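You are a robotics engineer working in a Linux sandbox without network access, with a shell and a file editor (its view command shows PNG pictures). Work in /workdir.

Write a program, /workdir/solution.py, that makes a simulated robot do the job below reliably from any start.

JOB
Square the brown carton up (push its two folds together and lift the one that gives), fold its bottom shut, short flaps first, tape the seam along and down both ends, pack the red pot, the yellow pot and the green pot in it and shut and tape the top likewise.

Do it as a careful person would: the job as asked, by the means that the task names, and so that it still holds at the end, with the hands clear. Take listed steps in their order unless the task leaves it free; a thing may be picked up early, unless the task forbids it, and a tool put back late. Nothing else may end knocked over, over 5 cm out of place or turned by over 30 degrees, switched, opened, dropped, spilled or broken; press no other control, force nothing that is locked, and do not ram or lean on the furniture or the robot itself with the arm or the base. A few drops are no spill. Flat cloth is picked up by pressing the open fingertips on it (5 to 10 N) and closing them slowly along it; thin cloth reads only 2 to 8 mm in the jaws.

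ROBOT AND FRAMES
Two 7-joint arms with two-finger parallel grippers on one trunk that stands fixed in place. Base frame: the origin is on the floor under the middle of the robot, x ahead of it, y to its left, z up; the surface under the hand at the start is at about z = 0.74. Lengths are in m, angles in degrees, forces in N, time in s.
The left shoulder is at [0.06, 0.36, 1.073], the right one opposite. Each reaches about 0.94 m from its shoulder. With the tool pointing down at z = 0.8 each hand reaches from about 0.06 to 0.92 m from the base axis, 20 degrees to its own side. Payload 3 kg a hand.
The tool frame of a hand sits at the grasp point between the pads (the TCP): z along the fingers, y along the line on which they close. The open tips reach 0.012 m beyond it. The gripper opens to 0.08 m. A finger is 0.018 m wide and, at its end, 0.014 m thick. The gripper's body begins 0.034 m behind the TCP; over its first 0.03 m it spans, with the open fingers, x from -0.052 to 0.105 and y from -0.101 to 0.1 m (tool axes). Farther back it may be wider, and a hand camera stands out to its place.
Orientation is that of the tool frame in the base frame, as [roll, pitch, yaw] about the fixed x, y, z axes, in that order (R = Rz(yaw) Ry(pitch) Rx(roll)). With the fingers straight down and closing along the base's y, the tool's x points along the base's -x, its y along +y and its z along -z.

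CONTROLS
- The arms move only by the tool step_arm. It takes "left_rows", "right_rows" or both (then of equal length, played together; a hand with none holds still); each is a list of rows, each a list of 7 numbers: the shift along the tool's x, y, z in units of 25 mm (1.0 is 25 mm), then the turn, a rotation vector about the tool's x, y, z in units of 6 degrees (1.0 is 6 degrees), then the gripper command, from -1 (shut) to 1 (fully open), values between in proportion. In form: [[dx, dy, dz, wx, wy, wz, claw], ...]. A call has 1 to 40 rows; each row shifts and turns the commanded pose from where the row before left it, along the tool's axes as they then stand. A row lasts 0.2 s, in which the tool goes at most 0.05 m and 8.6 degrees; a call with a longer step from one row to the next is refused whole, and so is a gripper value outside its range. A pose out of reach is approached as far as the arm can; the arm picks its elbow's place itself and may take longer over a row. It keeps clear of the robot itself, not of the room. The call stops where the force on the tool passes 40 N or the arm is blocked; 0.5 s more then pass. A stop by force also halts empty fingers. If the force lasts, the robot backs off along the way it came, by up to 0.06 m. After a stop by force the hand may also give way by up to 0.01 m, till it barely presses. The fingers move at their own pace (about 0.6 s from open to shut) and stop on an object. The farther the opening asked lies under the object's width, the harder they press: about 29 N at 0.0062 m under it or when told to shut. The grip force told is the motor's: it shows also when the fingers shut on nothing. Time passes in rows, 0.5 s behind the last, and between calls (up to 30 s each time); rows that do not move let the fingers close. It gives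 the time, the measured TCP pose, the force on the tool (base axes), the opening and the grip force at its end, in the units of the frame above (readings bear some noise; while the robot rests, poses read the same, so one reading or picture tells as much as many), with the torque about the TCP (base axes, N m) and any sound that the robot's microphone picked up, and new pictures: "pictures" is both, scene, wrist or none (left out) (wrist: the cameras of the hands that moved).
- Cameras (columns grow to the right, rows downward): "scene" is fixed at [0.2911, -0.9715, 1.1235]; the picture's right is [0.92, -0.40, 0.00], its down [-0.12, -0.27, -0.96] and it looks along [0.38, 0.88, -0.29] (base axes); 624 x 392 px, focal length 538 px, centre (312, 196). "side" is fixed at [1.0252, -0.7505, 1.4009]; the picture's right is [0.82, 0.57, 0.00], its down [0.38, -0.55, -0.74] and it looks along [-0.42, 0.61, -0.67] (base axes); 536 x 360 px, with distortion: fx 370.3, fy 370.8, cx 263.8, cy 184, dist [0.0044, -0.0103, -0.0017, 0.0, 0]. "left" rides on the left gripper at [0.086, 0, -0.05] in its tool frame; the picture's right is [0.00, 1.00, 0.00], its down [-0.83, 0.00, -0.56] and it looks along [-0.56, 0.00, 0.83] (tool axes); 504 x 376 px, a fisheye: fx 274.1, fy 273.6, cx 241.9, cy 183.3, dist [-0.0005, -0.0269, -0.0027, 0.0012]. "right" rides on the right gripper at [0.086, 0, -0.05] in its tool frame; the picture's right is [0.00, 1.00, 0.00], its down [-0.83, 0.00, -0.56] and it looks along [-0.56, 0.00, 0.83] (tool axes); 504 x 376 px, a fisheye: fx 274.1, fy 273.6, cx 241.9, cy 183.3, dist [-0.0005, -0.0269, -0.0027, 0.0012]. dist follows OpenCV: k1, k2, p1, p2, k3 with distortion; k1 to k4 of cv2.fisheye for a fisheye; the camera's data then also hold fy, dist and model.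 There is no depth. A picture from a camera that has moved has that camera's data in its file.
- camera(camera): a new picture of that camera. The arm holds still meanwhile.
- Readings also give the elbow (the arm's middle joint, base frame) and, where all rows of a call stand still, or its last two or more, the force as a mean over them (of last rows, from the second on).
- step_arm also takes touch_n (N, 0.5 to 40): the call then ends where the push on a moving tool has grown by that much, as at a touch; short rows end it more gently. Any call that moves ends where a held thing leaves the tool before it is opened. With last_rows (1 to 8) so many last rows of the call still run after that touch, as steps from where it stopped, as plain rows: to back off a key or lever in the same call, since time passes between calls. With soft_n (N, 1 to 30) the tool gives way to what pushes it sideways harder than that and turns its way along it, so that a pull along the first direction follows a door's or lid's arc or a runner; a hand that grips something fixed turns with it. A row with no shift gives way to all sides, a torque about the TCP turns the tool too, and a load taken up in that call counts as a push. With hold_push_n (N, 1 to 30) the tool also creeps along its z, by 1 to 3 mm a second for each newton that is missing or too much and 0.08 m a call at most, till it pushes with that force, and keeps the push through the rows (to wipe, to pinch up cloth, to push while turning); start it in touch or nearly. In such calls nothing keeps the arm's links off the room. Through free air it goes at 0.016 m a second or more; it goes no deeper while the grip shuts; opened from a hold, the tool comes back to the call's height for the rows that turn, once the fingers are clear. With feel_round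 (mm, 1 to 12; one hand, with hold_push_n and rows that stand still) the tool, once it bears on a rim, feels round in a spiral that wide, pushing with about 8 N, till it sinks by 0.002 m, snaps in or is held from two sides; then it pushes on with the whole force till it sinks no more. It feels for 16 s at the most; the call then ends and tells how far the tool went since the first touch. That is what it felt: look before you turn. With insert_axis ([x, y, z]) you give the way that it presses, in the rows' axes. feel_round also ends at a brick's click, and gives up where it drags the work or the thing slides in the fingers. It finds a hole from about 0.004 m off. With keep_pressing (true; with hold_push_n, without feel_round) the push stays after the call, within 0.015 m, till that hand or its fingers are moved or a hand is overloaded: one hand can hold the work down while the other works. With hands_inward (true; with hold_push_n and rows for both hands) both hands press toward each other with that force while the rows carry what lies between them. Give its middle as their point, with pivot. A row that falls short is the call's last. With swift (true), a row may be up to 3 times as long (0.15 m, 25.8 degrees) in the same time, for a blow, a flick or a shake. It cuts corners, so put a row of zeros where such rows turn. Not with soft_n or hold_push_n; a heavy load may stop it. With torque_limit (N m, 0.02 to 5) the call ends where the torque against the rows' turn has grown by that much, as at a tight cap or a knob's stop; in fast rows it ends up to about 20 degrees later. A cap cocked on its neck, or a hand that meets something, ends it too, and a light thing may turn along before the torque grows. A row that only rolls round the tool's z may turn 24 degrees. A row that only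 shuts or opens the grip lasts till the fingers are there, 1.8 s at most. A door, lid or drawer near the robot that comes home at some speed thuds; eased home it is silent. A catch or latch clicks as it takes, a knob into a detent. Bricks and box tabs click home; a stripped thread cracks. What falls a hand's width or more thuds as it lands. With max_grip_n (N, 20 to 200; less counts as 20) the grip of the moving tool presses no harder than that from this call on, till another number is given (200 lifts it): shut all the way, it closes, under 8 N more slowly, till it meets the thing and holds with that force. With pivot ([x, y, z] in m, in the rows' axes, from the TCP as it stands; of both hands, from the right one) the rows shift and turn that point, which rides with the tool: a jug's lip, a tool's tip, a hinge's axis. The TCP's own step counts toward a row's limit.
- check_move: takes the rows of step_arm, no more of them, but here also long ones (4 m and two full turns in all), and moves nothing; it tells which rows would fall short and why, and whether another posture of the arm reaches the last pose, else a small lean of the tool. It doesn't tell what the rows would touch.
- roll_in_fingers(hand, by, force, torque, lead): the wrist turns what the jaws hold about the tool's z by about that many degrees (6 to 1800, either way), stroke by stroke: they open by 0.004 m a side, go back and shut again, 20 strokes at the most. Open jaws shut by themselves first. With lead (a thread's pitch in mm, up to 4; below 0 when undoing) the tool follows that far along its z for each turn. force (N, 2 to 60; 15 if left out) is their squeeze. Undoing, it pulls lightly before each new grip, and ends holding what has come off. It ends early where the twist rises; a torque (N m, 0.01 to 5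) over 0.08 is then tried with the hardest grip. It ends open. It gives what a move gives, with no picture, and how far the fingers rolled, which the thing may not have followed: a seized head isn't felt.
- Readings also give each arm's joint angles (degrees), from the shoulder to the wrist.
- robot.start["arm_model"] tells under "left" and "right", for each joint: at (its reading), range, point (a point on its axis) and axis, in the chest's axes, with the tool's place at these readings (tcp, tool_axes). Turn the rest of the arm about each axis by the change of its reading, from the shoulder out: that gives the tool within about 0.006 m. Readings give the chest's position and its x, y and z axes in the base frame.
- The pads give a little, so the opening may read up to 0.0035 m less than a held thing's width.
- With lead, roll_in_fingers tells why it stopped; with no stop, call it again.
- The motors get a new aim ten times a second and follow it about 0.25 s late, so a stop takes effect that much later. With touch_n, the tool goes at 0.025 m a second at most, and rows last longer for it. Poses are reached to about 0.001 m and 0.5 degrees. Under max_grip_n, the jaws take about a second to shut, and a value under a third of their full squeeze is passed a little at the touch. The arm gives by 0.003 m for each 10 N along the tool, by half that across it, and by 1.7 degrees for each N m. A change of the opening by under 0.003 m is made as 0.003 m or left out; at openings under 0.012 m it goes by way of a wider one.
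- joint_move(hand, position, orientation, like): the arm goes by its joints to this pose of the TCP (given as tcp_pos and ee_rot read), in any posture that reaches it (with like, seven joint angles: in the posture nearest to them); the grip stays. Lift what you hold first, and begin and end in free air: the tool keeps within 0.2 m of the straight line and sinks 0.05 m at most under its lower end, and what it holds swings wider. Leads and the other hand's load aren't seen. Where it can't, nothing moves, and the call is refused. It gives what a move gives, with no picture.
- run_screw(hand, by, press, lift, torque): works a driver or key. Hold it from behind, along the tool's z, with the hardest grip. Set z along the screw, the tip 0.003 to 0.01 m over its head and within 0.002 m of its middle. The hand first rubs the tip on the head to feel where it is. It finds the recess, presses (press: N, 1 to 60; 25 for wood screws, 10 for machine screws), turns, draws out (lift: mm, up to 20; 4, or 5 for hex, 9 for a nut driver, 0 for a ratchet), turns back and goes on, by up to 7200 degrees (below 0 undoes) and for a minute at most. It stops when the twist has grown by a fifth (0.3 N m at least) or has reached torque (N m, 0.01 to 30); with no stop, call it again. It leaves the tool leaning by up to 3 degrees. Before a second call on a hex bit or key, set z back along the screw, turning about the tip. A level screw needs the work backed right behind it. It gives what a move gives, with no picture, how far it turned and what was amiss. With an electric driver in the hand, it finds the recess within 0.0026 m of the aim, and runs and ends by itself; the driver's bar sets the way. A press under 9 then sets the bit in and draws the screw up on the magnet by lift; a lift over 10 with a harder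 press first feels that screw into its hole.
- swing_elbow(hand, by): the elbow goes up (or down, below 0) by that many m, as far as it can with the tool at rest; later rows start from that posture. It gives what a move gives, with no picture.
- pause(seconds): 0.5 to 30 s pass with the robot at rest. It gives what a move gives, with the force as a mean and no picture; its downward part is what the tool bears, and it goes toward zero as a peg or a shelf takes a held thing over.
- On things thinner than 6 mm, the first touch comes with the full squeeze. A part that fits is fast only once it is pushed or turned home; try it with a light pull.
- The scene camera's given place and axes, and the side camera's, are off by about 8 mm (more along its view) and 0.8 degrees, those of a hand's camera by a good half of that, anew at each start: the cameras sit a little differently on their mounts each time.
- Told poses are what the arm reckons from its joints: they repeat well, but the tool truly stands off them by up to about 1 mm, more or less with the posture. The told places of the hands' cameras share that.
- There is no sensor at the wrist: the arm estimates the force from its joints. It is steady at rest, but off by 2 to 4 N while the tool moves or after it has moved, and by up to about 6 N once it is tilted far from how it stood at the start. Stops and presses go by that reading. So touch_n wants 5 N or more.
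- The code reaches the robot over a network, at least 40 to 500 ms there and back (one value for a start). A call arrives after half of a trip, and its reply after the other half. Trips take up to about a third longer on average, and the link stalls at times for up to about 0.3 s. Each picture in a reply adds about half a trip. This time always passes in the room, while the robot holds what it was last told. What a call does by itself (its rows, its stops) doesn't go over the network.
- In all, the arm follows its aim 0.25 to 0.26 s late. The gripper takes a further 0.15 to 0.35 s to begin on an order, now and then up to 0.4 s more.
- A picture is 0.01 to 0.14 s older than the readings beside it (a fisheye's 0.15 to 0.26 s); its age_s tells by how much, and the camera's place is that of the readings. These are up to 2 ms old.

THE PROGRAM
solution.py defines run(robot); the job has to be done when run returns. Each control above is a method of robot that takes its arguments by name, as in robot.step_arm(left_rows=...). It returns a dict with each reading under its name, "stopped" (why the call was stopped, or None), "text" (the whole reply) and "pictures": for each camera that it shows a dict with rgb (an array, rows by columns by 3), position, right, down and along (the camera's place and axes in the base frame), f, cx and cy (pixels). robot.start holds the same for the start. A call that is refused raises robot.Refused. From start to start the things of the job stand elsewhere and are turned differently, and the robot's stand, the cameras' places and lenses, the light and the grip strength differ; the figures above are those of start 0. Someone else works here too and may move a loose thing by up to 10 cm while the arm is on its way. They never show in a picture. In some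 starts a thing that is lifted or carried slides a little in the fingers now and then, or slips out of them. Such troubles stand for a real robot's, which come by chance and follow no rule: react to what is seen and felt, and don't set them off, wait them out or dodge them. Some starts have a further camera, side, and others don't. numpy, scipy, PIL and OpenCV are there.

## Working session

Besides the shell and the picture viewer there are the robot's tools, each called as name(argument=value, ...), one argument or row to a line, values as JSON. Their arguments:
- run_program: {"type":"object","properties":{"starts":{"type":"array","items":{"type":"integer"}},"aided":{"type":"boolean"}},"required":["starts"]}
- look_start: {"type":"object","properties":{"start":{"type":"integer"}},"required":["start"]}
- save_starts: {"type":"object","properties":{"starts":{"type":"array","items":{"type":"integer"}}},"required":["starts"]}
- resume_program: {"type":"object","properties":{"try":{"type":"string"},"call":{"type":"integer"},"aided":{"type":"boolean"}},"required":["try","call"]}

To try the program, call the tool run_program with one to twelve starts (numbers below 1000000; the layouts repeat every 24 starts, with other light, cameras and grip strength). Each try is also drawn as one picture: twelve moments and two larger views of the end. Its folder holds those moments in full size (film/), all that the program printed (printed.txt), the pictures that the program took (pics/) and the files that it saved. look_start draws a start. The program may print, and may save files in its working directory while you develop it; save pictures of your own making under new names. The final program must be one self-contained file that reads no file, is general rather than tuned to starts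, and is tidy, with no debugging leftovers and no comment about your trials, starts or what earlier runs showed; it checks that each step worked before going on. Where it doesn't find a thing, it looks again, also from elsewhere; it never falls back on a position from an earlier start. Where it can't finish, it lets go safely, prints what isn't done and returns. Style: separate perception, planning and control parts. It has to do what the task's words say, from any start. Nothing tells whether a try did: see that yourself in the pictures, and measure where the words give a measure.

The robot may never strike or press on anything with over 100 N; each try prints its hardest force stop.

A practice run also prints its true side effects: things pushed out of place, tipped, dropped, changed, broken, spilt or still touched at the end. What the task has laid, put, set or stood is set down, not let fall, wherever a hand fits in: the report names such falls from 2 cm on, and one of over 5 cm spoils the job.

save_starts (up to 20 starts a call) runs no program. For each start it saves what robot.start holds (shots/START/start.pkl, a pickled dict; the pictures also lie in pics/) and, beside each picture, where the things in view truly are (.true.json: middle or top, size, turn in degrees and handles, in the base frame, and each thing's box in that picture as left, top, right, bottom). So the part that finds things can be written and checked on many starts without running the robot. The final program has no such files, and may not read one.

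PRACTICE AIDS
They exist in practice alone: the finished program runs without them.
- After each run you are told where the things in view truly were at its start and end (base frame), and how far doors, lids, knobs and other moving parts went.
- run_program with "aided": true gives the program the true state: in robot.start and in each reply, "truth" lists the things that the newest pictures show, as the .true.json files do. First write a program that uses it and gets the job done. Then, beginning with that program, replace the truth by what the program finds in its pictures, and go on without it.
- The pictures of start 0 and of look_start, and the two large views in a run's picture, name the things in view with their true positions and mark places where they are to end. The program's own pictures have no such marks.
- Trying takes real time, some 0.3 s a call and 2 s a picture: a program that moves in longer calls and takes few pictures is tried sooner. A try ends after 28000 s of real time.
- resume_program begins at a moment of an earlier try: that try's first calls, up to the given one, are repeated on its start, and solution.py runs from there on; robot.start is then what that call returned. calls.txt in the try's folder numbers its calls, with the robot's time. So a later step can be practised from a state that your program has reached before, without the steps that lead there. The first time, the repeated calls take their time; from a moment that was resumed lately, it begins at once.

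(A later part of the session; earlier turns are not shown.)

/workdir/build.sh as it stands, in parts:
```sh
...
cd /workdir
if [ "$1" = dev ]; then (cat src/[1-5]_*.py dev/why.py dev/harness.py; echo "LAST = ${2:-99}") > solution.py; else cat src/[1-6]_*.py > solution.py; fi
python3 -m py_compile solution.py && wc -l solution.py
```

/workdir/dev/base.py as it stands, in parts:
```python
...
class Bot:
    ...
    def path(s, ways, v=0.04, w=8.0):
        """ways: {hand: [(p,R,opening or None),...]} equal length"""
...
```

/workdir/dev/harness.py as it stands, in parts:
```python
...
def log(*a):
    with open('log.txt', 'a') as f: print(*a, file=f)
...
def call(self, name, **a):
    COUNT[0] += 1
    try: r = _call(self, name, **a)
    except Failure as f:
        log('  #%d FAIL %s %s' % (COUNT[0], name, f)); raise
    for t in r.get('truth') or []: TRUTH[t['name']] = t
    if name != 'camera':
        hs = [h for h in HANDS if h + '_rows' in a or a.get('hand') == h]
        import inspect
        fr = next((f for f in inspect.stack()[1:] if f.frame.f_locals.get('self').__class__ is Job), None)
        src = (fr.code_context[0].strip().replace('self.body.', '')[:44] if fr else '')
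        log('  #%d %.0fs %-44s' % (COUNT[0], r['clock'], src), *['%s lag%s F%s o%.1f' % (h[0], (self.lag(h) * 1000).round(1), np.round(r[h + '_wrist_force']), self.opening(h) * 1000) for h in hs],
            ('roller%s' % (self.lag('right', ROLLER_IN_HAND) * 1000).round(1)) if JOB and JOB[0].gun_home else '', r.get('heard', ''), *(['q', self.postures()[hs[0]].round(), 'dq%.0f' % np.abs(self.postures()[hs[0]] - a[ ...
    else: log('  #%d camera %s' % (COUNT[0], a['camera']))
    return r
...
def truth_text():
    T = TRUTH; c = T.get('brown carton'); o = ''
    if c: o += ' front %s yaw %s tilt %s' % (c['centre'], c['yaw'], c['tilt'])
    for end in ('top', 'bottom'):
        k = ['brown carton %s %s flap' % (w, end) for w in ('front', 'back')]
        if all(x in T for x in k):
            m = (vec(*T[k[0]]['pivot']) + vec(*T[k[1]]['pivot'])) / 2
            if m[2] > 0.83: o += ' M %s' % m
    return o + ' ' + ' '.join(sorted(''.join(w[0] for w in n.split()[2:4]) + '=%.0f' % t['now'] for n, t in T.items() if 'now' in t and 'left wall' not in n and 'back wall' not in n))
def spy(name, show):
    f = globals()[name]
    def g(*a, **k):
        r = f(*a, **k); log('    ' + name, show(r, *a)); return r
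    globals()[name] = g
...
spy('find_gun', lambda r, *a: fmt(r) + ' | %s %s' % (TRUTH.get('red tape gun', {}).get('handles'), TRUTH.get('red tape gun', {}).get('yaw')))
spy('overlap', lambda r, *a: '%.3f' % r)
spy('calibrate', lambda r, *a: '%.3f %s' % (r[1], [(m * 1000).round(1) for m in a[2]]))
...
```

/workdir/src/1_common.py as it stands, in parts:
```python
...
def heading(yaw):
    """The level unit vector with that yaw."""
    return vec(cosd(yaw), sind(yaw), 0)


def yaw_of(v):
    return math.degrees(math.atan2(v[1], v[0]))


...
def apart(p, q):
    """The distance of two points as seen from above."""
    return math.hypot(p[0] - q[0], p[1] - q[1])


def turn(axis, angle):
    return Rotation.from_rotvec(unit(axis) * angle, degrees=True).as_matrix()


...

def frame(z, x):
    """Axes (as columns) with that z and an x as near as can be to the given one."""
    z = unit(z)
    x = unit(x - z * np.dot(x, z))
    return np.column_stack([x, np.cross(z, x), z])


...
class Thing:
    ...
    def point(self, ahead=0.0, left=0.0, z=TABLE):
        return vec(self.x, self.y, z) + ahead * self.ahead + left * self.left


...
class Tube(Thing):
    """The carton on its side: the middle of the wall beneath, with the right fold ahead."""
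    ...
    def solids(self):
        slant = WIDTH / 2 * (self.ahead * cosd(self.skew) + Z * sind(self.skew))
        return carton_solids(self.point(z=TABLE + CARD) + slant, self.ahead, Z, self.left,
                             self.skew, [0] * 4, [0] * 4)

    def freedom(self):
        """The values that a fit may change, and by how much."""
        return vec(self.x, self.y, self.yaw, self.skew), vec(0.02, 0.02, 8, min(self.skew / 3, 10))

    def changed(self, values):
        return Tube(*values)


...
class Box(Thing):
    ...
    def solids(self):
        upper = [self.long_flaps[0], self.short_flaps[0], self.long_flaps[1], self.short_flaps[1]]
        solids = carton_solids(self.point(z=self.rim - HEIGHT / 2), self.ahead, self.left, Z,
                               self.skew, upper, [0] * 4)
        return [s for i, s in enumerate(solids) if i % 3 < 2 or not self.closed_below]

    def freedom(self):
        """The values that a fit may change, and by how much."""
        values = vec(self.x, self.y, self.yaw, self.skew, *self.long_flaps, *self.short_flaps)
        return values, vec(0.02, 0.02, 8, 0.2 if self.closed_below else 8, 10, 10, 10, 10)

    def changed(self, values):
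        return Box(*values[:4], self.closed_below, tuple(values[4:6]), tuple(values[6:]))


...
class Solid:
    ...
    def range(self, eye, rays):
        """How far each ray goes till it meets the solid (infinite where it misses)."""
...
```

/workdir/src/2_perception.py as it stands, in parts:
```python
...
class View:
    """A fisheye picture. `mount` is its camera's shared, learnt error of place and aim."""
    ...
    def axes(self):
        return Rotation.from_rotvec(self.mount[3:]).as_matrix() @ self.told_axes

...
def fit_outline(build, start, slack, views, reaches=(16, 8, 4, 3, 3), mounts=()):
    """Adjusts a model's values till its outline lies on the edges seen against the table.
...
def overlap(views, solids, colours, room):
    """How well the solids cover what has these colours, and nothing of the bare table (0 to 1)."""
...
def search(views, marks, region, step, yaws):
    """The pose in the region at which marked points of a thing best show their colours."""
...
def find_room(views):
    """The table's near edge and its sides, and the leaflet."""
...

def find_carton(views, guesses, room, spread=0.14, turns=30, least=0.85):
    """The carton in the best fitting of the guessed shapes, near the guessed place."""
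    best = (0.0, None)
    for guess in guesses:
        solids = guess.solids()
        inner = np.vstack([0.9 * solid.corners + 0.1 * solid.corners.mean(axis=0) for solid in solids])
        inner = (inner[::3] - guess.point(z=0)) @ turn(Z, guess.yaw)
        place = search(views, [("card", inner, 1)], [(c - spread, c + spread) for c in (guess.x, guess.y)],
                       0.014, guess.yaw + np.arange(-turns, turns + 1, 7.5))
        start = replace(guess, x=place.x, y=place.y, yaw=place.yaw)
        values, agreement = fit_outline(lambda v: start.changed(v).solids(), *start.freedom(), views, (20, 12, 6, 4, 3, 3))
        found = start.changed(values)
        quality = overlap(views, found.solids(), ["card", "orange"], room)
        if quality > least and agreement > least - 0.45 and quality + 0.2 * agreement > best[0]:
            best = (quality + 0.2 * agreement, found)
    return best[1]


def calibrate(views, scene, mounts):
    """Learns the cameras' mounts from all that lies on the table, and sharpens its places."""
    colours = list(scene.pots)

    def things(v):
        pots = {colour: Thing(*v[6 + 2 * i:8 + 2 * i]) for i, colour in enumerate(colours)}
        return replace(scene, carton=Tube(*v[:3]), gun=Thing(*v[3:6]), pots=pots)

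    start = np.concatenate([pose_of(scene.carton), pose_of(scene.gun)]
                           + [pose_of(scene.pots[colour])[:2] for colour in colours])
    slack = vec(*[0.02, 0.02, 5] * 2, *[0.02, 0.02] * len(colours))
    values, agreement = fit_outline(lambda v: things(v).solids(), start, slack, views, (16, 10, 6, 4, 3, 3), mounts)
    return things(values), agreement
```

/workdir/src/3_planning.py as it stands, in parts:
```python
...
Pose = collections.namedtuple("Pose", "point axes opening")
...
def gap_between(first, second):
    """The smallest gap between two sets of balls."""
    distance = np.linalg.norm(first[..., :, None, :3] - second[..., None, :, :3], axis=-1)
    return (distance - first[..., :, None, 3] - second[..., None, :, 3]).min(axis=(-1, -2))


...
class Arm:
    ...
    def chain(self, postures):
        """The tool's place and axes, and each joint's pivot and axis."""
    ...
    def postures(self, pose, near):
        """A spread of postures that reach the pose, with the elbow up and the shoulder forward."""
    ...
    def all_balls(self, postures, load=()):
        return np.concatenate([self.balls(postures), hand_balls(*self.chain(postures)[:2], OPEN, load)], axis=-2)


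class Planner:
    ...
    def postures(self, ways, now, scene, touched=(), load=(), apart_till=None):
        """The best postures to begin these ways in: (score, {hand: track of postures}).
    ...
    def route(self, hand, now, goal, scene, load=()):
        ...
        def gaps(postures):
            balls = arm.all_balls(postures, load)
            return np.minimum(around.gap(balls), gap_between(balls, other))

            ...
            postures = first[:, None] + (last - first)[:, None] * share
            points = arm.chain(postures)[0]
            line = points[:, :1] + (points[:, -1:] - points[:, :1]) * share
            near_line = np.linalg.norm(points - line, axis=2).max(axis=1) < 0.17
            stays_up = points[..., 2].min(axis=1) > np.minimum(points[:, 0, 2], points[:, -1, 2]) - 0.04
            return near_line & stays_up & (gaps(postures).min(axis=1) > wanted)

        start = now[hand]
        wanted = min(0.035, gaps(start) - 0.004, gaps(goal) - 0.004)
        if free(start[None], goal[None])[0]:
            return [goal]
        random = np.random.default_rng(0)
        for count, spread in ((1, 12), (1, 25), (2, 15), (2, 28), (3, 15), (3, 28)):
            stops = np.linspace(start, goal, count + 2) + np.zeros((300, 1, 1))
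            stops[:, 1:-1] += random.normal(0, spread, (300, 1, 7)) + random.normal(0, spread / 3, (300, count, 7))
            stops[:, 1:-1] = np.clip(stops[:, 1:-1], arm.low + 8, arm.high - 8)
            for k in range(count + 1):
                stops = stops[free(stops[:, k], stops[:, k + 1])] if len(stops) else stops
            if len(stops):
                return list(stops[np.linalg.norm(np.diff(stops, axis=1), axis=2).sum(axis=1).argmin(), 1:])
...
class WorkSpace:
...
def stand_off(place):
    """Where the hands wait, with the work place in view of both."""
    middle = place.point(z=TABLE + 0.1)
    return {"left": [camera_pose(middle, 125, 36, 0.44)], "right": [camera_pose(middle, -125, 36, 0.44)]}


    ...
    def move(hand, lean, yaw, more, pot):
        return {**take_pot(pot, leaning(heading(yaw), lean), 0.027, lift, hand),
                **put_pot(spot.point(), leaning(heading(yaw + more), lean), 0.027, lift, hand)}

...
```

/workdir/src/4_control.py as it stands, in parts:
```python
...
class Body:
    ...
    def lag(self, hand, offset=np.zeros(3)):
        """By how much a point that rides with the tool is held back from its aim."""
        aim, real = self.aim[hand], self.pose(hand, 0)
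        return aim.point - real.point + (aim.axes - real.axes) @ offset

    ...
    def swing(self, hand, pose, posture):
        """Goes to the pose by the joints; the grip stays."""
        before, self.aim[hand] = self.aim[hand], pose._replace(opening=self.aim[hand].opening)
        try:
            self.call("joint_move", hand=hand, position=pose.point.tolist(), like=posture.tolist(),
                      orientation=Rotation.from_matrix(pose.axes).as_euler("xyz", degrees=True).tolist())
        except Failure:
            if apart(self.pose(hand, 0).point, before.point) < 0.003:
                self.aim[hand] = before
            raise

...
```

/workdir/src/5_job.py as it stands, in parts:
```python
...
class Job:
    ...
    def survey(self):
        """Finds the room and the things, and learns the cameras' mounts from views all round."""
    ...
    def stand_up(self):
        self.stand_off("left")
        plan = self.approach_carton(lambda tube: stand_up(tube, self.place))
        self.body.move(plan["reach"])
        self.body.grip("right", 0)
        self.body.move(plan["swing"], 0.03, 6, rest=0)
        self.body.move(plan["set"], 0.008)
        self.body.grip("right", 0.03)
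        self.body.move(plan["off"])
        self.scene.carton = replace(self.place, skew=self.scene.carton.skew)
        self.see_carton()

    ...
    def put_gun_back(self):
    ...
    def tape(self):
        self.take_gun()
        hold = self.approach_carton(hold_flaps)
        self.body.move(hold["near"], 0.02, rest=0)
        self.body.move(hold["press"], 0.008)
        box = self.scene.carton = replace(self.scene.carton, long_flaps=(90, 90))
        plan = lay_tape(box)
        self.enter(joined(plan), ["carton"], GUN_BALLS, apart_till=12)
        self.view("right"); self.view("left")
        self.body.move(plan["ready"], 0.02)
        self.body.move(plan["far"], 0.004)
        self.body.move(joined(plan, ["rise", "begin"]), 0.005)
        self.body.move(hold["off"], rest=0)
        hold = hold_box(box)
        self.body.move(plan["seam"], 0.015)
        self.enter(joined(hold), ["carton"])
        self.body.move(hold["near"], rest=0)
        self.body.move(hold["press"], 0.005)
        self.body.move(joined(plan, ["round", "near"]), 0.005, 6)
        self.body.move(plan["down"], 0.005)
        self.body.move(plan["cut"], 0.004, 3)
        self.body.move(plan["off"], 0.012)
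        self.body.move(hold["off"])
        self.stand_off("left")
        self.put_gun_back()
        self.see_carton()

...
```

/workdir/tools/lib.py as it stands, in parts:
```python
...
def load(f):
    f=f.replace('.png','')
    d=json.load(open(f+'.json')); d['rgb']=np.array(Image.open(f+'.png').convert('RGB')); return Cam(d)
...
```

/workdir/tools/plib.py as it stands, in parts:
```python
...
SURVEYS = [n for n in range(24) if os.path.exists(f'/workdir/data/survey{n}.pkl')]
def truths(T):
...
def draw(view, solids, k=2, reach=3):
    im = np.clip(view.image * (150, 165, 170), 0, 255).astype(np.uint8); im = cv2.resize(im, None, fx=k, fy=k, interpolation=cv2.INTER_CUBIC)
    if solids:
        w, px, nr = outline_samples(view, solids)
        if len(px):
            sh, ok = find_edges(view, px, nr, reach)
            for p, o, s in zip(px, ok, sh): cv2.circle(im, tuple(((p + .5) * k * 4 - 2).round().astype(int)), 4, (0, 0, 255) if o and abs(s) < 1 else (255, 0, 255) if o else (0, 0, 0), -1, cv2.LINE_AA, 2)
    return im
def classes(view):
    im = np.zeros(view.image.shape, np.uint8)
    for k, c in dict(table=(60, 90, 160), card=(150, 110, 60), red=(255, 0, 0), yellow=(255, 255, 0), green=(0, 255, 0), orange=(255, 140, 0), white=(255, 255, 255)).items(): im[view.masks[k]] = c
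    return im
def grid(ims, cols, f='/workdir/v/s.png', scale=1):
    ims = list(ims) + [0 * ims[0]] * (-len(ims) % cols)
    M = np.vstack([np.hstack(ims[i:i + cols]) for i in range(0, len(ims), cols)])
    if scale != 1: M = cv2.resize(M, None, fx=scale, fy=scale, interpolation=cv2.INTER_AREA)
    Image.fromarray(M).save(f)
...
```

resume_program(
  try="048_start0",
  call=85,
  aided=true,
)

```text
start 0: the program ran to its end; ended at 410 s after 111 calls; force stops 0; side effects: mail gun is still touched; picture: runs/051_start0/film.png
truly, at the start (base frame, m): brown carton middle [0.647, -0.251, 0.742], turned -72.0 degrees; red pot middle [0.556, -0.072, 0.76], turned -54.0 degrees; brown carton inside top [0.605, -0.264, 0.818], turned -72.0 degrees; yellow pot middle [0.594, 0.06, 0.76], turned -157.0 degrees; green pot middle [0.672, -0.059, 0.76], turned -122.0 degrees; brown carton back bottom flap middle [0.608, -0.42, 0.751], turned to 0.0 degrees (shut 90.0, open 0.0); brown carton front bottom flap middle [0.563, -0.277, 0.742], turned to 0.0 degrees (shut 90.0, open 0.0); brown carton right bottom flap middle [0.622, -0.453, 0.744], turned to -0.0 degrees (shut 90.0, open 0.0); brown carton left bottom flap middle [0.556, -0.243, 0.748], turned to 0.0 degrees (shut 90.0, open 0.0); brown carton back wall middle [0.693, -0.394, 0.751], turned to 178.0 degrees (shut 90.0, open 0.0); brown carton right wall middle [0.703, -0.427, 0.744], turned to 2.0 degrees (shut 90.0, open 0.0); brown carton left wall middle [0.637, -0.217, 0.748], turned to 2.0 degrees (shut 90.0, open 0.0); red tape gun middle [0.675, -0.592, 0.769], turned 22.0 degrees; brown carton back top flap middle [0.777, -0.367, 0.751], turned to 0.0 degrees (shut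 90.0, open 0.0); brown carton front top flap middle [0.732, -0.224, 0.742], turned to 0.0 degrees (shut 90.0, open 0.0); brown carton right top flap middle [0.784, -0.401, 0.744], turned to -0.0 degrees (shut 90.0, open 0.0)
truly, at the end (base frame, m): brown carton middle [0.662, -0.015, 0.866], turned 157.0 degrees; red pot middle [0.524, 0.21, 0.76], turned -54.0 degrees; brown carton inside top [0.632, -0.086, 0.911], turned 157.0 degrees; yellow pot middle [0.614, 0.18, 0.76], turned -157.0 degrees; green pot middle [0.795, 0.105, 0.76], turned -121.0 degrees; red tape gun middle [0.466, -0.021, 1.138], turned -24.0 degrees; brown carton front bottom flap middle [0.647, -0.05, 0.917], turned to 90.3 degrees (shut 90.0, open 0.0); brown carton left bottom flap middle [0.698, -0.113, 0.913], turned to 90.0 degrees (shut 90.0, open 0.0); brown carton right bottom flap middle [0.562, -0.057, 0.913], turned to 90.0 degrees (shut 90.0, open 0.0); brown carton back bottom flap middle [0.613, -0.12, 0.917], turned to 90.2 degrees (shut 90.0, open 0.0); brown carton left wall middle [0.733, -0.128, 0.866], turned to 88.4 degrees (shut 90.0, open 0.0); brown carton right wall middle [0.527, -0.041, 0.866], turned to 88.4 degrees (shut 90.0, open 0.0); brown carton front top flap middle [0.661, -0.016, 0.778], turned to 1.5 degrees (shut 90.0, open 0.0); brown carton back wall middle [0.599, -0.155, 0.866], turned to 91.6 degrees (shut 90.0, open 0.0); brown carton left top flap middle [0.733, -0.128, 0.782], turned to 0.0 degrees (shut 90.0, open 0.0); brown carton right top flap middle [0.527, -0.041, 0.782], turned to -0.0 degrees (shut 90.0, open 0.0)
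truly, parts that move: brown carton back bottom flap turns from 90 (shut) to 0 (open) degrees: 0 at the start, -5.1 to 90.3 on the way, 90.2 at the end; brown carton front bottom flap turns from 90 (shut) to 0 (open) degrees: 0 at the start, -5.2 to 90.3 on the way, 90.3 at the end; brown carton right bottom flap turns from 90 (shut) to 0 (open) degrees: -0 at the start, -0 to 162.2 on the way, 90 at the end; brown carton left bottom flap turns from 90 (shut) to 0 (open) degrees: 0 at the start, 0 to 161.1 on the way, 90 at the end; brown carton back wall turns from 90 (shut) to 0 (open) degrees: 178 at the start, 45 to 178 on the way, 91.6 at the end; brown carton right wall turns from 90 (shut) to 0 (open) degrees: 2 at the start, 2 to 135.1 on the way, 88.4 at the end; brown carton left wall turns from 90 (shut) to 0 (open) degrees: 2 at the start, 2 to 135.1 on the way, 88.4 at the end; brown carton back top flap turns from 90 (shut) to 0 (open) degrees: 0 at the start, -0.2 to 0.9 on the way, 0.5 at the end
solution.py:1780: UserWarning: Gimbal lock detected. Setting third angle to zero since it is not possible to uniquely determine all angles.
  return _enter(self, ways, touched, load, apart_till)
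FAILED 7 tape the bottom the robot refused a move: it found no way there; nothing moved
```

```bash
cd /workdir && cut -c1-190 runs/051_start0/log.txt
```

```text
== 2 lay the carton ready call 85
  #86 camera left
  #87 camera right
    overlap 0.977
    find_carton T(0.6480 -0.2507 -72.5 2.2) | front [0.647, -0.251, 0.742] yaw -72.0 tilt 0 fb=0 lb=0 lt=0
  #88 144s swing(hand, ways[hand][0], route[-1])        r lag[ 0.4 -0.3 -0.3] F[-0.  2.  2.] o79.9   q [ 11.  27.  -9. 113.   6.  41. -19.] dq1
  #89 146s move({hand: way[:1] for hand, way in ways.it r lag[ 0.4  0.  -0.1] F[-0.  2.  2.] o79.9  
  #90 camera right
    overlap 0.990
  #91 148s move(plan["near"], rest=0)                   r lag[ 0.2  0.4 -0.4] F[-0.  2.  2.] o79.9  
  #92 150s move(plan["press"], 0.004)                   r lag[-0.4  0.3 -2.9] F[-4.  2.  9.] o79.9  
  #93 154s move(plan["slide"], 0.01, 3)                 r lag[-1.1 -0.  -3. ] F[1. 1. 8.] o79.9  
  #94 156s move(plan["off"])                            r lag[-0.4  0.6  0.4] F[-0.  2.  0.] o79.9  
  #95 158s swing(hand, ways[hand][0], route[-1])        r lag[0.1 0.4 0. ] F[-1.  3.  0.] o79.9   q [ 24. -16. -10. 124.   1.  66. -40.] dq4
  #96 159s move({hand: way[:1] for hand, way in ways.it r lag[-0.1  0.2  0.2] F[-1.  3.  0.] o79.9  
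  #97 camera left
  #98 camera right
    overlap 0.784
    find_carton None | front [0.631, -0.154, 0.742] yaw -88.0 tilt 0 bb=0 bt=0 fb=0 ft=0 lb=0 lt=0 rb=-0 rt=-0 rw=2
  #99 163s swing(hand, ways[hand][0], route[-1])        l lag[-0.1  0.2  0.2] F[ 1. -1.  2.] o79.9   q [ 32. -17.  -4. 124.  -1.  73.  29.] dq2
  #100 165s swing(hand, ways[hand][0], route[-1])        r lag[ 0.2  0.7 -0.1] F[1. 1. 0.] o79.9   q [  9. -27. -10. 133.  -4.  74.   2.] dq1
  #101 167s move({hand: way[:1] for hand, way in ways.it l lag[-0.2  0.   0.4] F[ 3. -1.  0.] o79.9 r lag[-0.1  0.2  0.1] F[0. 1. 0.] o79.9  
  #102 camera left
  #103 camera right
    overlap 0.998
    find_carton T(0.6311 -0.1543 -87.6 2.1) | front [0.631, -0.154, 0.742] yaw -88.0 tilt 0 bb=0 bt=0 fb=0 ft=0 lb=0 lt=0 rb=-0 rt=-0 rw=2
== 3 square the carton up call 103
  #104 172s swing(hand, ways[hand][0], route[-1])        l lag[0.1 0.1 0. ] F[ 1.  0. -0.] o79.9   q [ 44.  39. -11.  95.  10.  46. -60.] dq2
  #105 176s swing(hand, ways[hand][0], route[-1])        r lag[ 0.4  0.2 -0.3] F[1. 1. 2.] o79.9   q [-19.  26.  11. 119.  -8.  36. -94.] dq0
  #106 178s move({hand: way[:1] for hand, way in ways.it l lag[ 0.2 -0.2  0. ] F[-0. -0.  1.] o50.0 r lag[ 0.4  0.3 -0.2] F[1. 2. 2.] o50.0  
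  #107 camera left
  #108 camera right
    overlap 0.996
  #109 181s move(plan["beside"], 0.02)                   l lag[ 0.1 -0.1  0. ] F[1. 1. 1.] o50.0 r lag[ 0.2 -0.   0.1] F[-1.  2. -1.] o50.0  
  #110 190s move(plan["lift"], 0.005)                    l lag[-2.4 -4.9 -2.6] F[-1. 12.  8.] o50.0 r lag[-0.7  4.7 -0.8] F[ 0. -9.  0.] o50.0  
  #111 194s move(plan["ease"], 0.012, rest=0)            r lag[ 0.1 -0.6  0.3] F[-0.  3.  0.] o50.0  
  #112 198s move(plan["straddle"])                       r lag[-0.3 -0.2 -0.1] F[-1.  3.  1.] o79.9  
  #113 205s move(plan["raise"], 0.008, 3)                l lag[-1.5 -8.1  0.8] F[-1. 16. -1.] o50.0 r lag[-1.9  7.  -6.3] F[ -2. -13.  14.] o80.1  
  #114 208s move(plan["release"], 0.005, rest=0)         l lag[ 0.2 -0.4 -0.7] F[ 0. -1. -1.] o50.0  
  #115 211s move(plan["aside"], rest=0)                  l lag[ 0.7  0.  -0.4] F[ 2. -1. -1.] o50.0  
  #116 216s move(plan["bend"], 0.008, 3)                 r lag[ -3.4   3.6 -15.6] F[-4. -9. 32.] o79.8  
  #117 222s move(plan["back"], 0.008, rest=0)            r lag[ 0.  -0.9  0. ] F[-2.  2. -1.] o79.9  
  #118 224s move(plan["off"])                            r lag[ 0.6 -1.3  0. ] F[-1.  1.  1.] o79.9  
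  #119 226s swing(hand, ways[hand][0], route[-1])        l lag[0.  0.3 0.2] F[ 1. -1. -1.] o50.0   q [ 43.  -2. -10. 110.   2.  66. -23.] dq5
  #120 228s swing(hand, ways[hand][0], route[-1])        r lag[ 0.1 -0.1 -0.3] F[-0.  2.  0.] o79.9   q [  0. -16.  12. 124.   8.  67. -46.] dq1
  #121 230s move({hand: way[:1] for hand, way in ways.it l lag[-0.1  0.2  0. ] F[ 2.  0. -1.] o79.9 r lag[ 0.  -0.4 -0.1] F[0. 2. 0.] o79.9  
  #122 camera left
  #123 camera right
    overlap 0.966
    overlap 0.764
    overlap 0.626
    find_carton T(0.6332 -0.1564 -87.2 74.6) | front [0.632, -0.157, 0.742] yaw -87.0 tilt 0 bb=0 bt=0 fb=0 ft=0 lb=0 lt=0 rb=-0 rt=-0 rw=75
== 4 stand it on end call 123
    low score 0.24 [r j4 m7@3 /31]
  #124 237s swing(hand, ways[hand][0], route[-1])        r lag[-0.1 -0.4 -0.2] F[-1.  2. -0.] o79.9   q [  32.  -26.  -12.  162. -129.   24.   46.] dq0
  #125 238s move({hand: way[:1] for hand, way in ways.it r lag[-0.3 -0.3 -0.2] F[-1.  2. -0.] o50.0  
  #126 camera right
    overlap 0.996
  #127 242s move(plan["reach"])                          r lag[ 0.2 -0.3  0.1] F[ 0.  1. -1.] o50.0  
  #128 244s grip("right", 0)                             r lag[-0.3  0.2 -0.4] F[1. 1. 0.] o3.2  
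  #129 253s move(plan["swing"], 0.03, 6, rest=0)         r lag[-0.4 -0.2  0.4] F[-2.  1. -1.] o3.2  
  #130 255s move(plan["set"], 0.008)                     r lag[-0.3  0.3 -0.1] F[-1.  0.  4.] o3.2  
  #131 257s grip("right", 0.03)                          r lag[-0.3  0.4  0.6] F[-0. -1.  1.] o30.2  
  #132 259s move(plan["off"])                            r lag[-0.1  0.8  0.4] F[-1.  1. -0.] o30.2  
  #133 262s swing(hand, ways[hand][0], route[-1])        r lag[-0.1 -0.1  0.4] F[0. 3. 1.] o30.2   q [ 51. -19. -33. 124.  -7.  67. -34.] dq2
  #134 264s move({hand: way[:1] for hand, way in ways.it r lag[ 0.  -0.1  0.3] F[0. 3. 1.] o79.7  
  #135 camera left
  #136 camera right
    overlap 0.982
    find_carton B(0.6261 -0.0925 -21.2 78.2 0.0 0/-0 1/-1) | front [0.667, -0.028, 0.866] yaw 159.0 tilt 90 M [ 0.6255 -0.0925  0.917 ] bb=0 bt=0 fb=0 ft=0 lb=0 lt=0 rb=-0 rt=-0 rw=78
== 5 fold the short bottom flaps call 136
  #137 268s swing(hand, ways[hand][0], route[-1])        l lag[ 0.4  0.3 -0.2] F[ 0. -0.  1.] o79.9   q [ 44.   4.  -4. 117.  14.  56. -79.] dq2
  #138 271s swing(hand, ways[hand][0], route[-1])        r lag[-0.5  0.8  0.2] F[-0.  1.  2.] o79.7   q [ 25.  33. -15.  77.  20.  66. -63.] dq1
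  #139 273s move({hand: way[:1] for hand, way in ways.it l lag[-0.2 -0.1  0. ] F[ 0. -1. -0.] o19.7 r lag[-0.3  0.4  0. ] F[-0.  1.  2.] o20.4  
  #140 camera left
  #141 camera right
    overlap 0.993
  #142 276s move(plan["beside"], rest=0)                 l lag[-0.2  0.5  0.4] F[ 2. -1.  0.] o19.7 r lag[-0.1 -0.1  0.1] F[0. 2. 0.] o20.4  
  #143 279s move(plan["fold"], 0.007)                    l lag[-4.   1.2 -8.9] F[ 6. -2. 14.] o79.9 r lag[ 0.3 -1.5 -8.6] F[-3.  2. 16.] o79.9  
  #144 282s move(plan["bend"], 0.007)                    l lag[-1.3  0.3  0. ] F[ 4. -2.  1.] o79.9 r lag[ 1.2 -1.9  0.9] F[-5.  4.  3.] o79.9  
  #145 286s move(plan["off"], 0.015)                     l lag[0.1 0.1 0.1] F[1. 0. 0.] o79.9 r lag[-0.3 -0.8  0.3] F[-1.  3.  2.] o79.9  
  #146 288s swing(hand, ways[hand][0], route[-1])        l lag[-0.5 -0.6  0.2] F[ 2.  0. -1.] o79.9   q [ 38.  -2.  -5. 110.   2.  66. -23.] dq1
  #147 291s swing(hand, ways[hand][0], route[-1])        r lag[ 0.1  0.1 -0.2] F[-0.  2.  2.] o79.9   q [ 21. -15.  -6. 124.   2.  67. -41.] dq0
  #148 292s move({hand: way[:1] for hand, way in ways.it l lag[-0.3  0.3  0.2] F[-0.  0.  0.] o79.9 r lag[-0.1 -0.1 -0.2] F[-1.  2.  1.] o79.9  
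  #149 camera left
  #150 camera right
    overlap 0.970
    find_carton B(0.6263 -0.0926 -23.7 87.7 0.0 -2/-2 92/92) | front [0.66, -0.024, 0.866] yaw 156.0 tilt 90 M [ 0.626 -0.093  0.917] bb=-1 bt=0 fb=-1 ft=0 lb=86 lt=0 rb=87 rt=-0 rw=88
== 6 fold the long bottom flaps call 150
  #151 297s swing(hand, ways[hand][0], route[-1])        l lag[-0.2  0.1 -0.2] F[0. 0. 3.] o79.9   q [ 33.  29.  -3.  78.   2.  72. -84.] dq0
  #152 298s swing(hand, ways[hand][0], route[-1])        r lag[-0.1 -0.4 -0.1] F[-0.  0.  2.] o79.9   q [ 23.   1.  -5. 118.   0.  60. -48.] dq1
  #153 301s move({hand: way[:1] for hand, way in ways.it l lag[-0.   0.5  0.1] F[-0.  0. -0.] o50.0 r lag[0.  0.1 0.1] F[-0. -0.  2.] o49.8  
  #154 camera left
  #155 camera right
    overlap 0.997
  #156 304s move(plan["beside"], 0.02, rest=0)           l lag[-0.2  0.   0.2] F[ 2. -0.  1.] o50.0 r lag[0.1 0.1 0. ] F[-0.  1.  1.] o49.8  
  #157 310s move(plan["fold"], 0.008, 4)                 l lag[-0.9 -0.6 -3.5] F[3. 1. 6.] o49.8 r lag[-0.8  1.1 -3.2] F[-1. -1.  6.] o49.8  
  #158 313s move(plan["off"], 0.02)                      l lag[0.3 0.2 0.2] F[ 2. -1. -0.] o50.0 r lag[ 0.4 -0.3  0.3] F[-2.  3.  0.] o49.8  
  #159 316s swing(hand, ways[hand][0], route[-1])        l lag[0.1 0.4 0.7] F[ 1. -1.  0.] o50.0   q [ 19.  -2.  14. 110.   3.  67. -23.] dq3
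  #160 318s swing(hand, ways[hand][0], route[-1])        r lag[ 0.7  0.5 -0.1] F[0. 3. 1.] o49.8   q [  2. -16.  11. 124.   8.  67. -45.] dq2
  #161 320s move({hand: way[:1] for hand, way in ways.it l lag[-0.2 -0.4  0.1] F[0. 0. 2.] o79.9 r lag[0.5 0.3 0. ] F[1. 2. 1.] o79.9  
  #162 camera left
  #163 camera right
    overlap 0.972
    find_carton B(0.6264 -0.0915 -23.8 88.7 0.0 44/44 92/92) | front [0.659, -0.022, 0.866] yaw 156.0 tilt 90 M [ 0.6265 -0.0915  0.917 ] bb=44 bt=1 fb=43 ft=1 lb=88 lt=0 rb=88 rt=-0 rw=88
== 7 tape the bottom call 163
  #164 325s swing(hand, ways[hand][0], route[-1])        r lag[-0.6 -0.6 -0.9] F[-0.  2.  0.] o79.9   q [-17.  29.  -8. 107.   5.  45. -50.] dq0
  #165 327s move({hand: way[:1] for hand, way in ways.it r lag[-0.2  0.   0.1] F[-0.  2.  0.] o59.9  
  #166 camera right
    overlap 0.973
    find_gun T(0.5958 -0.6434 22.1) | [[0.595, -0.644, 0.769]] 22.0
  #167 330s move(plan["grip"], 0.025)                    r lag[-0.2  0.   0.2] F[-1.  2.  2.] o59.9  
  #168 333s grip("right", 0)                             r lag[-0.1 -0.3  0.2] F[-2.  2.  3.] o22.0  
  #169 camera right
  #170 336s move(plan["lift"])                           r lag[ 0.1 -0.3 -0.4] F[-1.  1. -5.] o21.8 roller[0.  0.2 0.8] 
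  #171 camera right
  #172 339s swing(hand, ways[hand][0], route[-1])        l lag[ 0.   0.7 -0.2] F[1. 1. 1.] o79.9 roller[ 0.1  0.6 -0.5]  q [31. 19. 10. 98. -4. 63. 19.] dq0
  #173 341s move({hand: way[:1] for hand, way in ways.it l lag[-0.1  0.2  0. ] F[0. 1. 1.] o70.0 roller[-0.2  0.4 -0.4] 
  #174 camera left
    overlap 0.968
  #175 343s move(hold["near"], 0.02, rest=0)             l lag[ 0.4  0.1 -0.2] F[-0. -2.  1.] o70.0 roller[-0.1  0.4 -0.5] 
  #176 346s move(hold["press"], 0.008)                   l lag[-0.9  1.2 -9.5] F[-4. -1. 16.] o68.3 roller[ 0.2  0.5 -0.7] 
  #177 351s swing(hand, ways[hand][0], route[-1])        r lag[-0.   0.8  0.1] F[-1.  2. -4.] o21.8 roller[-0.3  0.3  0.1]  q [-51.  39.  63. 101.  77.  48.  55.] dq2
  #178 352s move({hand: way[:1] for hand, way in ways.it r lag[ 0.5 -0.1 -0. ] F[-1.  1. -4.] o21.8 roller[ 0.4 -1.  -0.1] 
  #179 camera right
  #180 camera left
  #181 357s move(plan["ready"], 0.02)                    r lag[ 0.   0.6 -0.4] F[-1.  2. -2.] o21.8 roller[ 0.3  0.7 -0.4] 
  #182 359s move(plan["far"], 0.004)                     r lag[-1.4  2.2  0.1] F[ 4. -1. -3.] o22.0 roller[-5.8  4.7  1. ] rip
  #183 367s move(joined(plan, ["rise", "begin"]), 0.005) r lag[-0.5 -0.4 -5.9] F[-0.  3. 14.] o21.8 roller[-2.6  0.3 -5.9] rip, rip, rip, rip
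  #184 370s move(hold["off"], rest=0)                    l lag[-0.  -0.2 -0.9] F[-0. -1.  1.] o70.0 roller[-2.6  0.2 -5.9] 
  #185 373s move(plan["seam"], 0.015)                    r lag[-0.7 -0.9 -5.6] F[-1.  1. 15.] o21.8 roller[-3.2 -0.1 -5.8] rip, rip
  #186 377s swing(hand, ways[hand][0], route[-1])        l lag[ 0.2  0.  -0.1] F[ 1. -0. -1.] o70.0 roller[-3.4 -0.4 -5.9]  q [  27.   36.  -12.   75.   43.   79. -109.] dq3
  #187 379s move({hand: way[:1] for hand, way in ways.it l lag[ 0.   0.  -0.2] F[1. 1. 0.] o79.9 roller[-3.3 -0.4 -5.9] 
  #188 381s move(hold["near"], rest=0)                   l lag[-0.4 -0.4  0.2] F[ 1.  0. -0.] o79.9 roller[-3.3 -0.4 -5.9] 
  #189 383s move(hold["press"], 0.005)                   l lag[ 0.2  0.1 -9.8] F[-5. -0. 18.] o79.9 roller[-3.4 -0.7 -5.8] 
  #190 392s move(joined(plan, ["round", "near"]), 0.005, r lag[ 0.2  0.3 -0.6] F[-2.  1. -1.] o21.8 roller[ 0.7  0.4 -0.1] 
  #191 394s move(joined(plan, ["round", "near"]), 0.005, r lag[ 2.4 -1.  -0.6] F[-5.  3. -2.] o21.8 roller[ 3.9 -1.7  1.4] rip
  #192 397s move(plan["down"], 0.005)                    r lag[ 1.8 -1.3 -1.2] F[-6.  5. -1.] o22.0 roller[ 3.3 -1.6  0.6] rip
  #193 402s move(plan["cut"], 0.004, 3)                  r lag[ 2.1 -1.2 -0.8] F[-8.  4. -2.] o22.3 roller[ 4.9 -2.1  0.5] snap
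  #194 407s move(plan["off"], 0.012)                     r lag[ 0.7  0.1 -1. ] F[-3.  2. -4.] o22.1 roller[-0.3  0.2 -1.2] 
  #195 409s move(hold["off"])                            l lag[-0.3 -0.5 -0.1] F[ 1. -0. -0.] o79.9 roller[-0.7  0.1 -1. ] 
  #196 FAIL joint_move the robot refused a move: it found no way there; nothing moved
FAILED 7 tape the bottom the robot refused a move: it found no way there; nothing moved
```

```bash
cd /workdir && ls runs/051_start0/pics | head -5; cat >> tools/plib.py <<'E'
import importlib
def unflat(o):
    if isinstance(o, tuple) and len(o) == 3 and isinstance(o[0], str) and o[0] == '@': return globals()[o[1]](**{k: unflat(v) for k, v in o[2].items()})
    if isinstance(o, dict): return {k: unflat(v) for k, v in o.items()}
    return o
def rv(run, n):
    """view n of a run -> view, job state, truth, pose"""
    d = glob.glob('/workdir/runs/%03d_*' % run)[0] if isinstance(run, int) else run
    hand, pic, mount, st, T, pose = pickle.load(open(d + '/view%03d.pkl' % n, 'rb'))
    for f in sorted(glob.glob(d + '/pics/*_%s.json' % hand)):
        j = json.load(open(f))
        if np.allclose(j['position'], pic['position'], atol=2e-4) and np.allclose(j['along'], pic['along'], atol=2e-3):
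            k = len([1 for g in glob.glob(d + '/view*.pkl') if int(g[-7:-4]) <= n])
            cand = f
            if abs(int(os.path.basename(f)[:3]) - k) == 0: break
    pic['rgb'] = np.array(Image.open(cand[:-5] + '.png').convert('RGB'))
    return View(pic, mount), unflat(st), T, Pose(**pose)
E
cat runs/051_start0/pics/001*.json | head -c 600; python3 - <<'E'
exec(open('/workdir/tools/plib.py').read())
a,st,T,_=rv(51,97); b,_,_,_=rv(51,98)
c=Tube(0.6311,-0.1543,-87.6)
print(overlap([a,b],c.solids(),['card','orange'],st['scene'].room), st['scene'].carton)
r=find_carton([a,b],[st['scene'].carton],st['scene'].room,least=0.5); print(r)
grid([draw(a,r.solids(),1),draw(b,r.solids(),1),classes(a),classes(b)],2)
E
```

```text
108_right.json
108_right.png
109_left.json
109_left.png
110_right.json
0.9966193373901284 Tube(x=0.63, y=np.float64(-0.1450000000000337), yaw=-90.0, skew=2.3)
Tube(x=np.float64(0.5880123232203014), y=np.float64(-0.15660660758432374), yaw=np.float64(-87.27946652918502), skew=np.float64(2.1508495691856644))cat: 'runs/051_start0/pics/001*.json': No such file or directory
```

View /workdir/v/s.png

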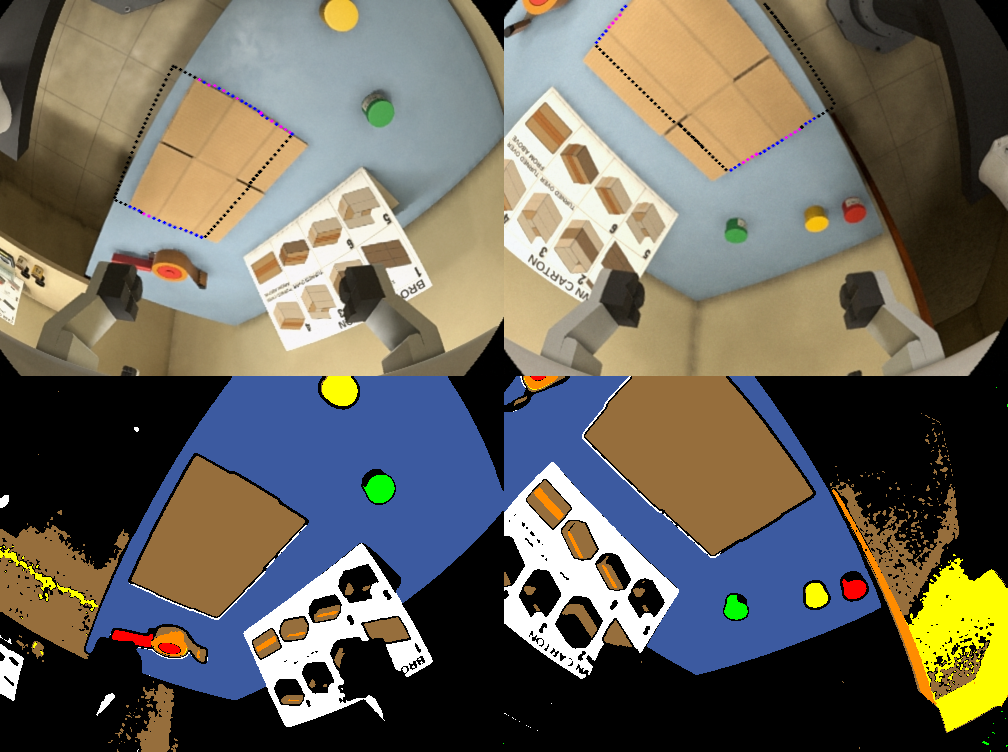

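```bash
cd /workdir && python3 - <<'E'
p='src/2_perception.py'; s=open(p).read()
a=s.index('def find_carton('); b=s.index('def calibrate(')
s=s[:a]+'''def find_carton(views, guesses, room, spread=0.14, turns=30, least=0.85):
    """The carton in the best fitting of the guessed shapes, at the guessed place or near it."""
    def searched(guess):
        shares = np.random.default_rng(0).uniform(0.03, 0.97, (10, 3))
        inner = np.vstack([s.corners[0] + shares @ (s.corners[[1, 3, 4]] - s.corners[0]) for s in guess.solids()])
        place = search(views, [("card", (inner - guess.point(z=0)) @ turn(Z, guess.yaw), 1)],
                       [(c - spread, c + spread) for c in (guess.x, guess.y)],
                       0.014, guess.yaw + np.arange(-turns, turns + 1, 7.5))
        return replace(guess, x=place.x, y=place.y, yaw=place.yaw)

    best, best_worth = None, 0.0
    for start in itertools.chain(guesses, map(searched, guesses)):
        values, agreement = fit_outline(lambda v: start.changed(v).solids(), *start.freedom(), views, (20, 12, 6, 4, 3, 3))
        found = start.changed(values)
        quality = overlap(views, found.solids(), ["card", "orange"], room)
        if quality > least and agreement > least - 0.45 and quality + 0.2 * agreement > best_worth:
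            best, best_worth = found, quality + 0.2 * agreement
        if best_worth > 1.12:
            break
    return best


'''+s[b:]
open(p,'w').write(s)

p='src/1_common.py'; s=open(p).read()
s=s.replace('''def frame(z, x):''','''def euler(axes):
    """Roll, pitch and yaw of these axes."""
    yaw = yaw_of(axes[:, 0]) if apart(axes[:, 0], Z) > 1e-6 else 0.0
    rest = turn(Z, -yaw) @ axes
    return [math.degrees(math.atan2(-rest[1, 2], rest[1, 1])), math.degrees(math.atan2(-rest[2, 0], rest[0, 0])), yaw]


def frame(z, x):''')
open(p,'w').write(s)

p='src/4_control.py'; s=open(p).read()
s=s.replace('''            self.call("joint_move", hand=hand, position=pose.point.tolist(), like=posture.tolist(),
                      orientation=Rotation.from_matrix(pose.axes).as_euler("xyz", degrees=True).tolist())''','''            self.call("joint_move", hand=hand, position=pose.point.tolist(), orientation=euler(pose.axes), like=posture.tolist())''')
open(p,'w').write(s)

p='src/3_planning.py'; s=open(p).read()
s=s.replace('''        wanted = min(0.035, gaps(start) - 0.004, gaps(goal) - 0.004)
''','''        wanted = min(0.035, gaps(start) - 0.004, gaps(goal) - 0.004)
        if gap_between(arm.all_balls(goal, load), other) < 0:
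            return None
''')
open(p,'w').write(s)

p='src/5_job.py'; s=open(p).read()
s=s.replace('''        self.stand_off("left")
        self.put_gun_back()''','''        self.put_gun_back()''')
open(p,'w').write(s)

p='dev/harness.py'; s=open(p).read()
s=s.replace('''spy('overlap', lambda r, *a: '%.3f' % r)''','''_ov = overlap
def overlap(*a):
    r = _ov(*a); open('log.txt', 'a').write(' ov%.2f' % r); return r''')
s=s.replace("    else: log('  #%d camera %s' % (COUNT[0], a['camera']))","    else: open('log.txt', 'a').write(' #%d cam %s' % (COUNT[0], a['camera'][0]))")
s=s.replace('''        log('  #%d %.0fs %-44s' % (COUNT[0], r['clock'], src),''','''        if name == 'joint_move' and np.abs(self.postures()[hs[0]] - a['like']).max() < 10 or 'way[:1]' in src: return r
        log(' #%d %.0fs %s' % (COUNT[0], r['clock'], src.replace('move(plan', '').replace('move(', '')),''')
s=s.replace("(self.lag(h) * 1000).round(1), np.round(r[h + '_wrist_force'])","' '.join('%.1f' % v for v in self.lag(h) * 1000).join('[]'), ' '.join('%.0f' % v for v in r[h + '_wrist_force']).join('[]')")
s=s.replace("""sorted(''.join(w[0] for w in n.split()[2:4]) + '=%.0f' % t['now'] for n, t in T.items() if 'now' in t and""","""sorted(''.join(w[0] for w in n.split()[2:4]) + '=%.0f' % t['now'] for n, t in T.items() if 'now' in t and abs(t['now']) > 2 and""")
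open(p,'w').write(s)
E
python3 - <<'E'
exec(open('/workdir/tools/plib.py').read())
for k in range(200):
    R=Rotation.random().as_matrix() if k>3 else frame(heading(30*k),Z*(-1)**k)
    assert np.allclose(Rotation.from_euler('xyz',euler(R),degrees=True).as_matrix(),R,atol=1e-5)
a,st,T,_=rv(51,97); b,_,_,_=rv(51,98)
for g in (st['scene'].carton, Tube(.70,-.22,-70),Tube(.56,-.08,-100)):
    t=time.time(); print(find_carton([a,b],[g],st['scene'].room), time.time()-t)
for n in SURVEYS:
    V,m,d=survey(n); room=find_room(V[:2]); t=time.time()
    c=find_carton(V[:2],[Tube(room.edge + 0.2, (room.left + room.right) / 2 + 0.1, -90)], room, 0.28, 60, 0.75); tr=truths(d['truth'])['carton'] if isinstance(d['truth'],dict) else None
    print(n, None if c is None else '%.3f %.3f %.1f'%(c.x-tr.x,c.y-tr.y,c.yaw-tr.yaw),'%.1fs'%(time.time()-t),end=' | ')
E
./build.sh dev; grep -n "== " runs/051_start0/log.txt
```

```text
Tube(x=np.float64(0.6311566507632008), y=np.float64(-0.1539451974256318), yaw=np.float64(-87.76671881014796), skew=np.float64(2.1806937423075747)) 0.15224885940551758
Tube(x=np.float64(0.6312015126502819), y=np.float64(-0.1541141472606851), yaw=np.float64(-87.73523844634441), skew=np.float64(2.1275670392949504)) 0.15208768844604492
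Tube(x=np.float64(0.6311417140860223), y=np.float64(-0.1539277189061783), yaw=np.float64(-87.7509498890411), skew=np.float64(2.176026152374343)) 0.36650586128234863
0 0.003 -0.004 -0.4 0.8s | 1 -0.008 0.001 0.5 0.2s | 2 0.001 0.008 -0.2 0.2s | 3 0.001 -0.002 -0.3 0.7s | 4 -0.003 0.000 0.2 0.7s | 5 -0.005 0.001 0.8 0.2s | 6 0.001 -0.003 -0.1 0.2s | 7 -0.005 -0.001 0.3 0.2s | 8 -0.002 -0.001 0.5 0.2s | 9 0.007 0.004 -0.3 0.7s | 10 -0.002 -0.004 0.2 0.2s | 11 0.001 0.005 -0.1 0.2s | 12 -0.004 -0.004 0.2 0.2s | 14 -0.004 0.001 -0.2 0.2s | 15 -0.009 -0.009 -0.1 0.2s | 16 0.003 -0.001 -0.7 0.7s | 17 -0.010 -0.003 1.1 0.7s | 18 -0.001 0.004 -0.1 0.7s | 19 -0.008 -0.000 -1.5 0.8s | 20 -0.000 0.001 0.7 0.2s | 21 -0.001 -0.002 -0.2 0.2s | 23 0.004 0.003 0.0 0.2s | 1835 solution.py
1:== 2 lay the carton ready call 85
27:== 3 square the carton up call 103
53:== 4 stand it on end call 123
71:== 5 fold the short bottom flaps call 136
89:== 6 fold the long bottom flaps call 150
106:== 7 tape the bottom call 163
```

resume_program(
  try="051_start0",
  call=163,
  aided=true,
)

```text
start 0: the program ran to its end; ended at 541 s after 94 calls; force stops 0; side effects: none; picture: runs/052_start0/film.png
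truly, at the start (base frame, m): brown carton middle [0.647, -0.251, 0.742], turned -72.0 degrees; red pot middle [0.556, -0.072, 0.76], turned -54.0 degrees; brown carton inside top [0.605, -0.264, 0.818], turned -72.0 degrees; yellow pot middle [0.594, 0.06, 0.76], turned -157.0 degrees; green pot middle [0.672, -0.059, 0.76], turned -122.0 degrees; brown carton back bottom flap middle [0.608, -0.42, 0.751], turned to 0.0 degrees (shut 90.0, open 0.0); brown carton front bottom flap middle [0.563, -0.277, 0.742], turned to 0.0 degrees (shut 90.0, open 0.0); brown carton right bottom flap middle [0.622, -0.453, 0.744], turned to -0.0 degrees (shut 90.0, open 0.0); brown carton left bottom flap middle [0.556, -0.243, 0.748], turned to 0.0 degrees (shut 90.0, open 0.0); brown carton back wall middle [0.693, -0.394, 0.751], turned to 178.0 degrees (shut 90.0, open 0.0); brown carton right wall middle [0.703, -0.427, 0.744], turned to 2.0 degrees (shut 90.0, open 0.0); brown carton left wall middle [0.637, -0.217, 0.748], turned to 2.0 degrees (shut 90.0, open 0.0); red tape gun middle [0.675, -0.592, 0.769], turned 22.0 degrees; brown carton back top flap middle [0.777, -0.367, 0.751], turned to 0.0 degrees (shut 90.0, open 0.0); brown carton front top flap middle [0.732, -0.224, 0.742], turned to 0.0 degrees (shut 90.0, open 0.0); brown carton right top flap middle [0.784, -0.401, 0.744], turned to -0.0 degrees (shut 90.0, open 0.0)
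truly, at the end (base frame, m): brown carton middle [0.655, -0.012, 0.792], turned -23.0 degrees; red pot middle [0.524, 0.21, 0.76], turned -54.0 degrees; brown carton inside top [0.625, -0.083, 0.748], turned -23.0 degrees; yellow pot middle [0.614, 0.18, 0.76], turned -157.0 degrees; green pot middle [0.795, 0.105, 0.76], turned -121.0 degrees; brown carton left top flap middle [0.524, -0.041, 0.877], turned to 0.0 degrees (shut 90.0, open 0.0); brown carton back top flap middle [0.588, -0.184, 0.866], turned to -53.2 degrees (shut 90.0, open 0.0); brown carton front top flap middle [0.667, 0.016, 0.866], turned to -52.6 degrees (shut 90.0, open 0.0); brown carton right top flap middle [0.731, -0.127, 0.877], turned to -0.0 degrees (shut 90.0, open 0.0); brown carton left wall middle [0.524, -0.041, 0.792], turned to 88.4 degrees (shut 90.0, open 0.0); brown carton back wall middle [0.6, -0.155, 0.792], turned to 91.6 degrees (shut 90.0, open 0.0); brown carton left bottom flap middle [0.56, -0.054, 0.746], turned to 89.9 degrees (shut 90.0, open 0.0); brown carton back bottom flap middle [0.614, -0.12, 0.742], turned to 90.0 degrees (shut 90.0, open 0.0); brown carton right wall middle [0.731, -0.127, 0.792], turned to 88.4 degrees (shut 90.0, open 0.0); brown carton front bottom flap middle [0.64, -0.047, 0.742], turned to 90.2 degrees (shut 90.0, open 0.0); brown carton right bottom flap middle [0.695, -0.113, 0.746], turned to 89.9 degrees (shut 90.0, open 0.0)
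truly, parts that move: brown carton back bottom flap turns from 90 (shut) to 0 (open) degrees: 0 at the start, -5.1 to 90.3 on the way, 90 at the end; brown carton front bottom flap turns from 90 (shut) to 0 (open) degrees: 0 at the start, -5.2 to 90.3 on the way, 90.2 at the end; brown carton right bottom flap turns from 90 (shut) to 0 (open) degrees: -0 at the start, -0 to 162.2 on the way, 89.9 at the end; brown carton left bottom flap turns from 90 (shut) to 0 (open) degrees: 0 at the start, 0 to 161.1 on the way, 89.9 at the end; brown carton back wall turns from 90 (shut) to 0 (open) degrees: 178 at the start, 45 to 178 on the way, 91.6 at the end; brown carton right wall turns from 90 (shut) to 0 (open) degrees: 2 at the start, 2 to 135.1 on the way, 88.4 at the end; brown carton left wall turns from 90 (shut) to 0 (open) degrees: 2 at the start, 2 to 135.1 on the way, 88.4 at the end; brown carton back top flap turns from 90 (shut) to 0 (open) degrees: 0 at the start, -103.2 to 1 on the way, -53.2 at the end
FAILED 9 open its top the carton is not to be seen
```

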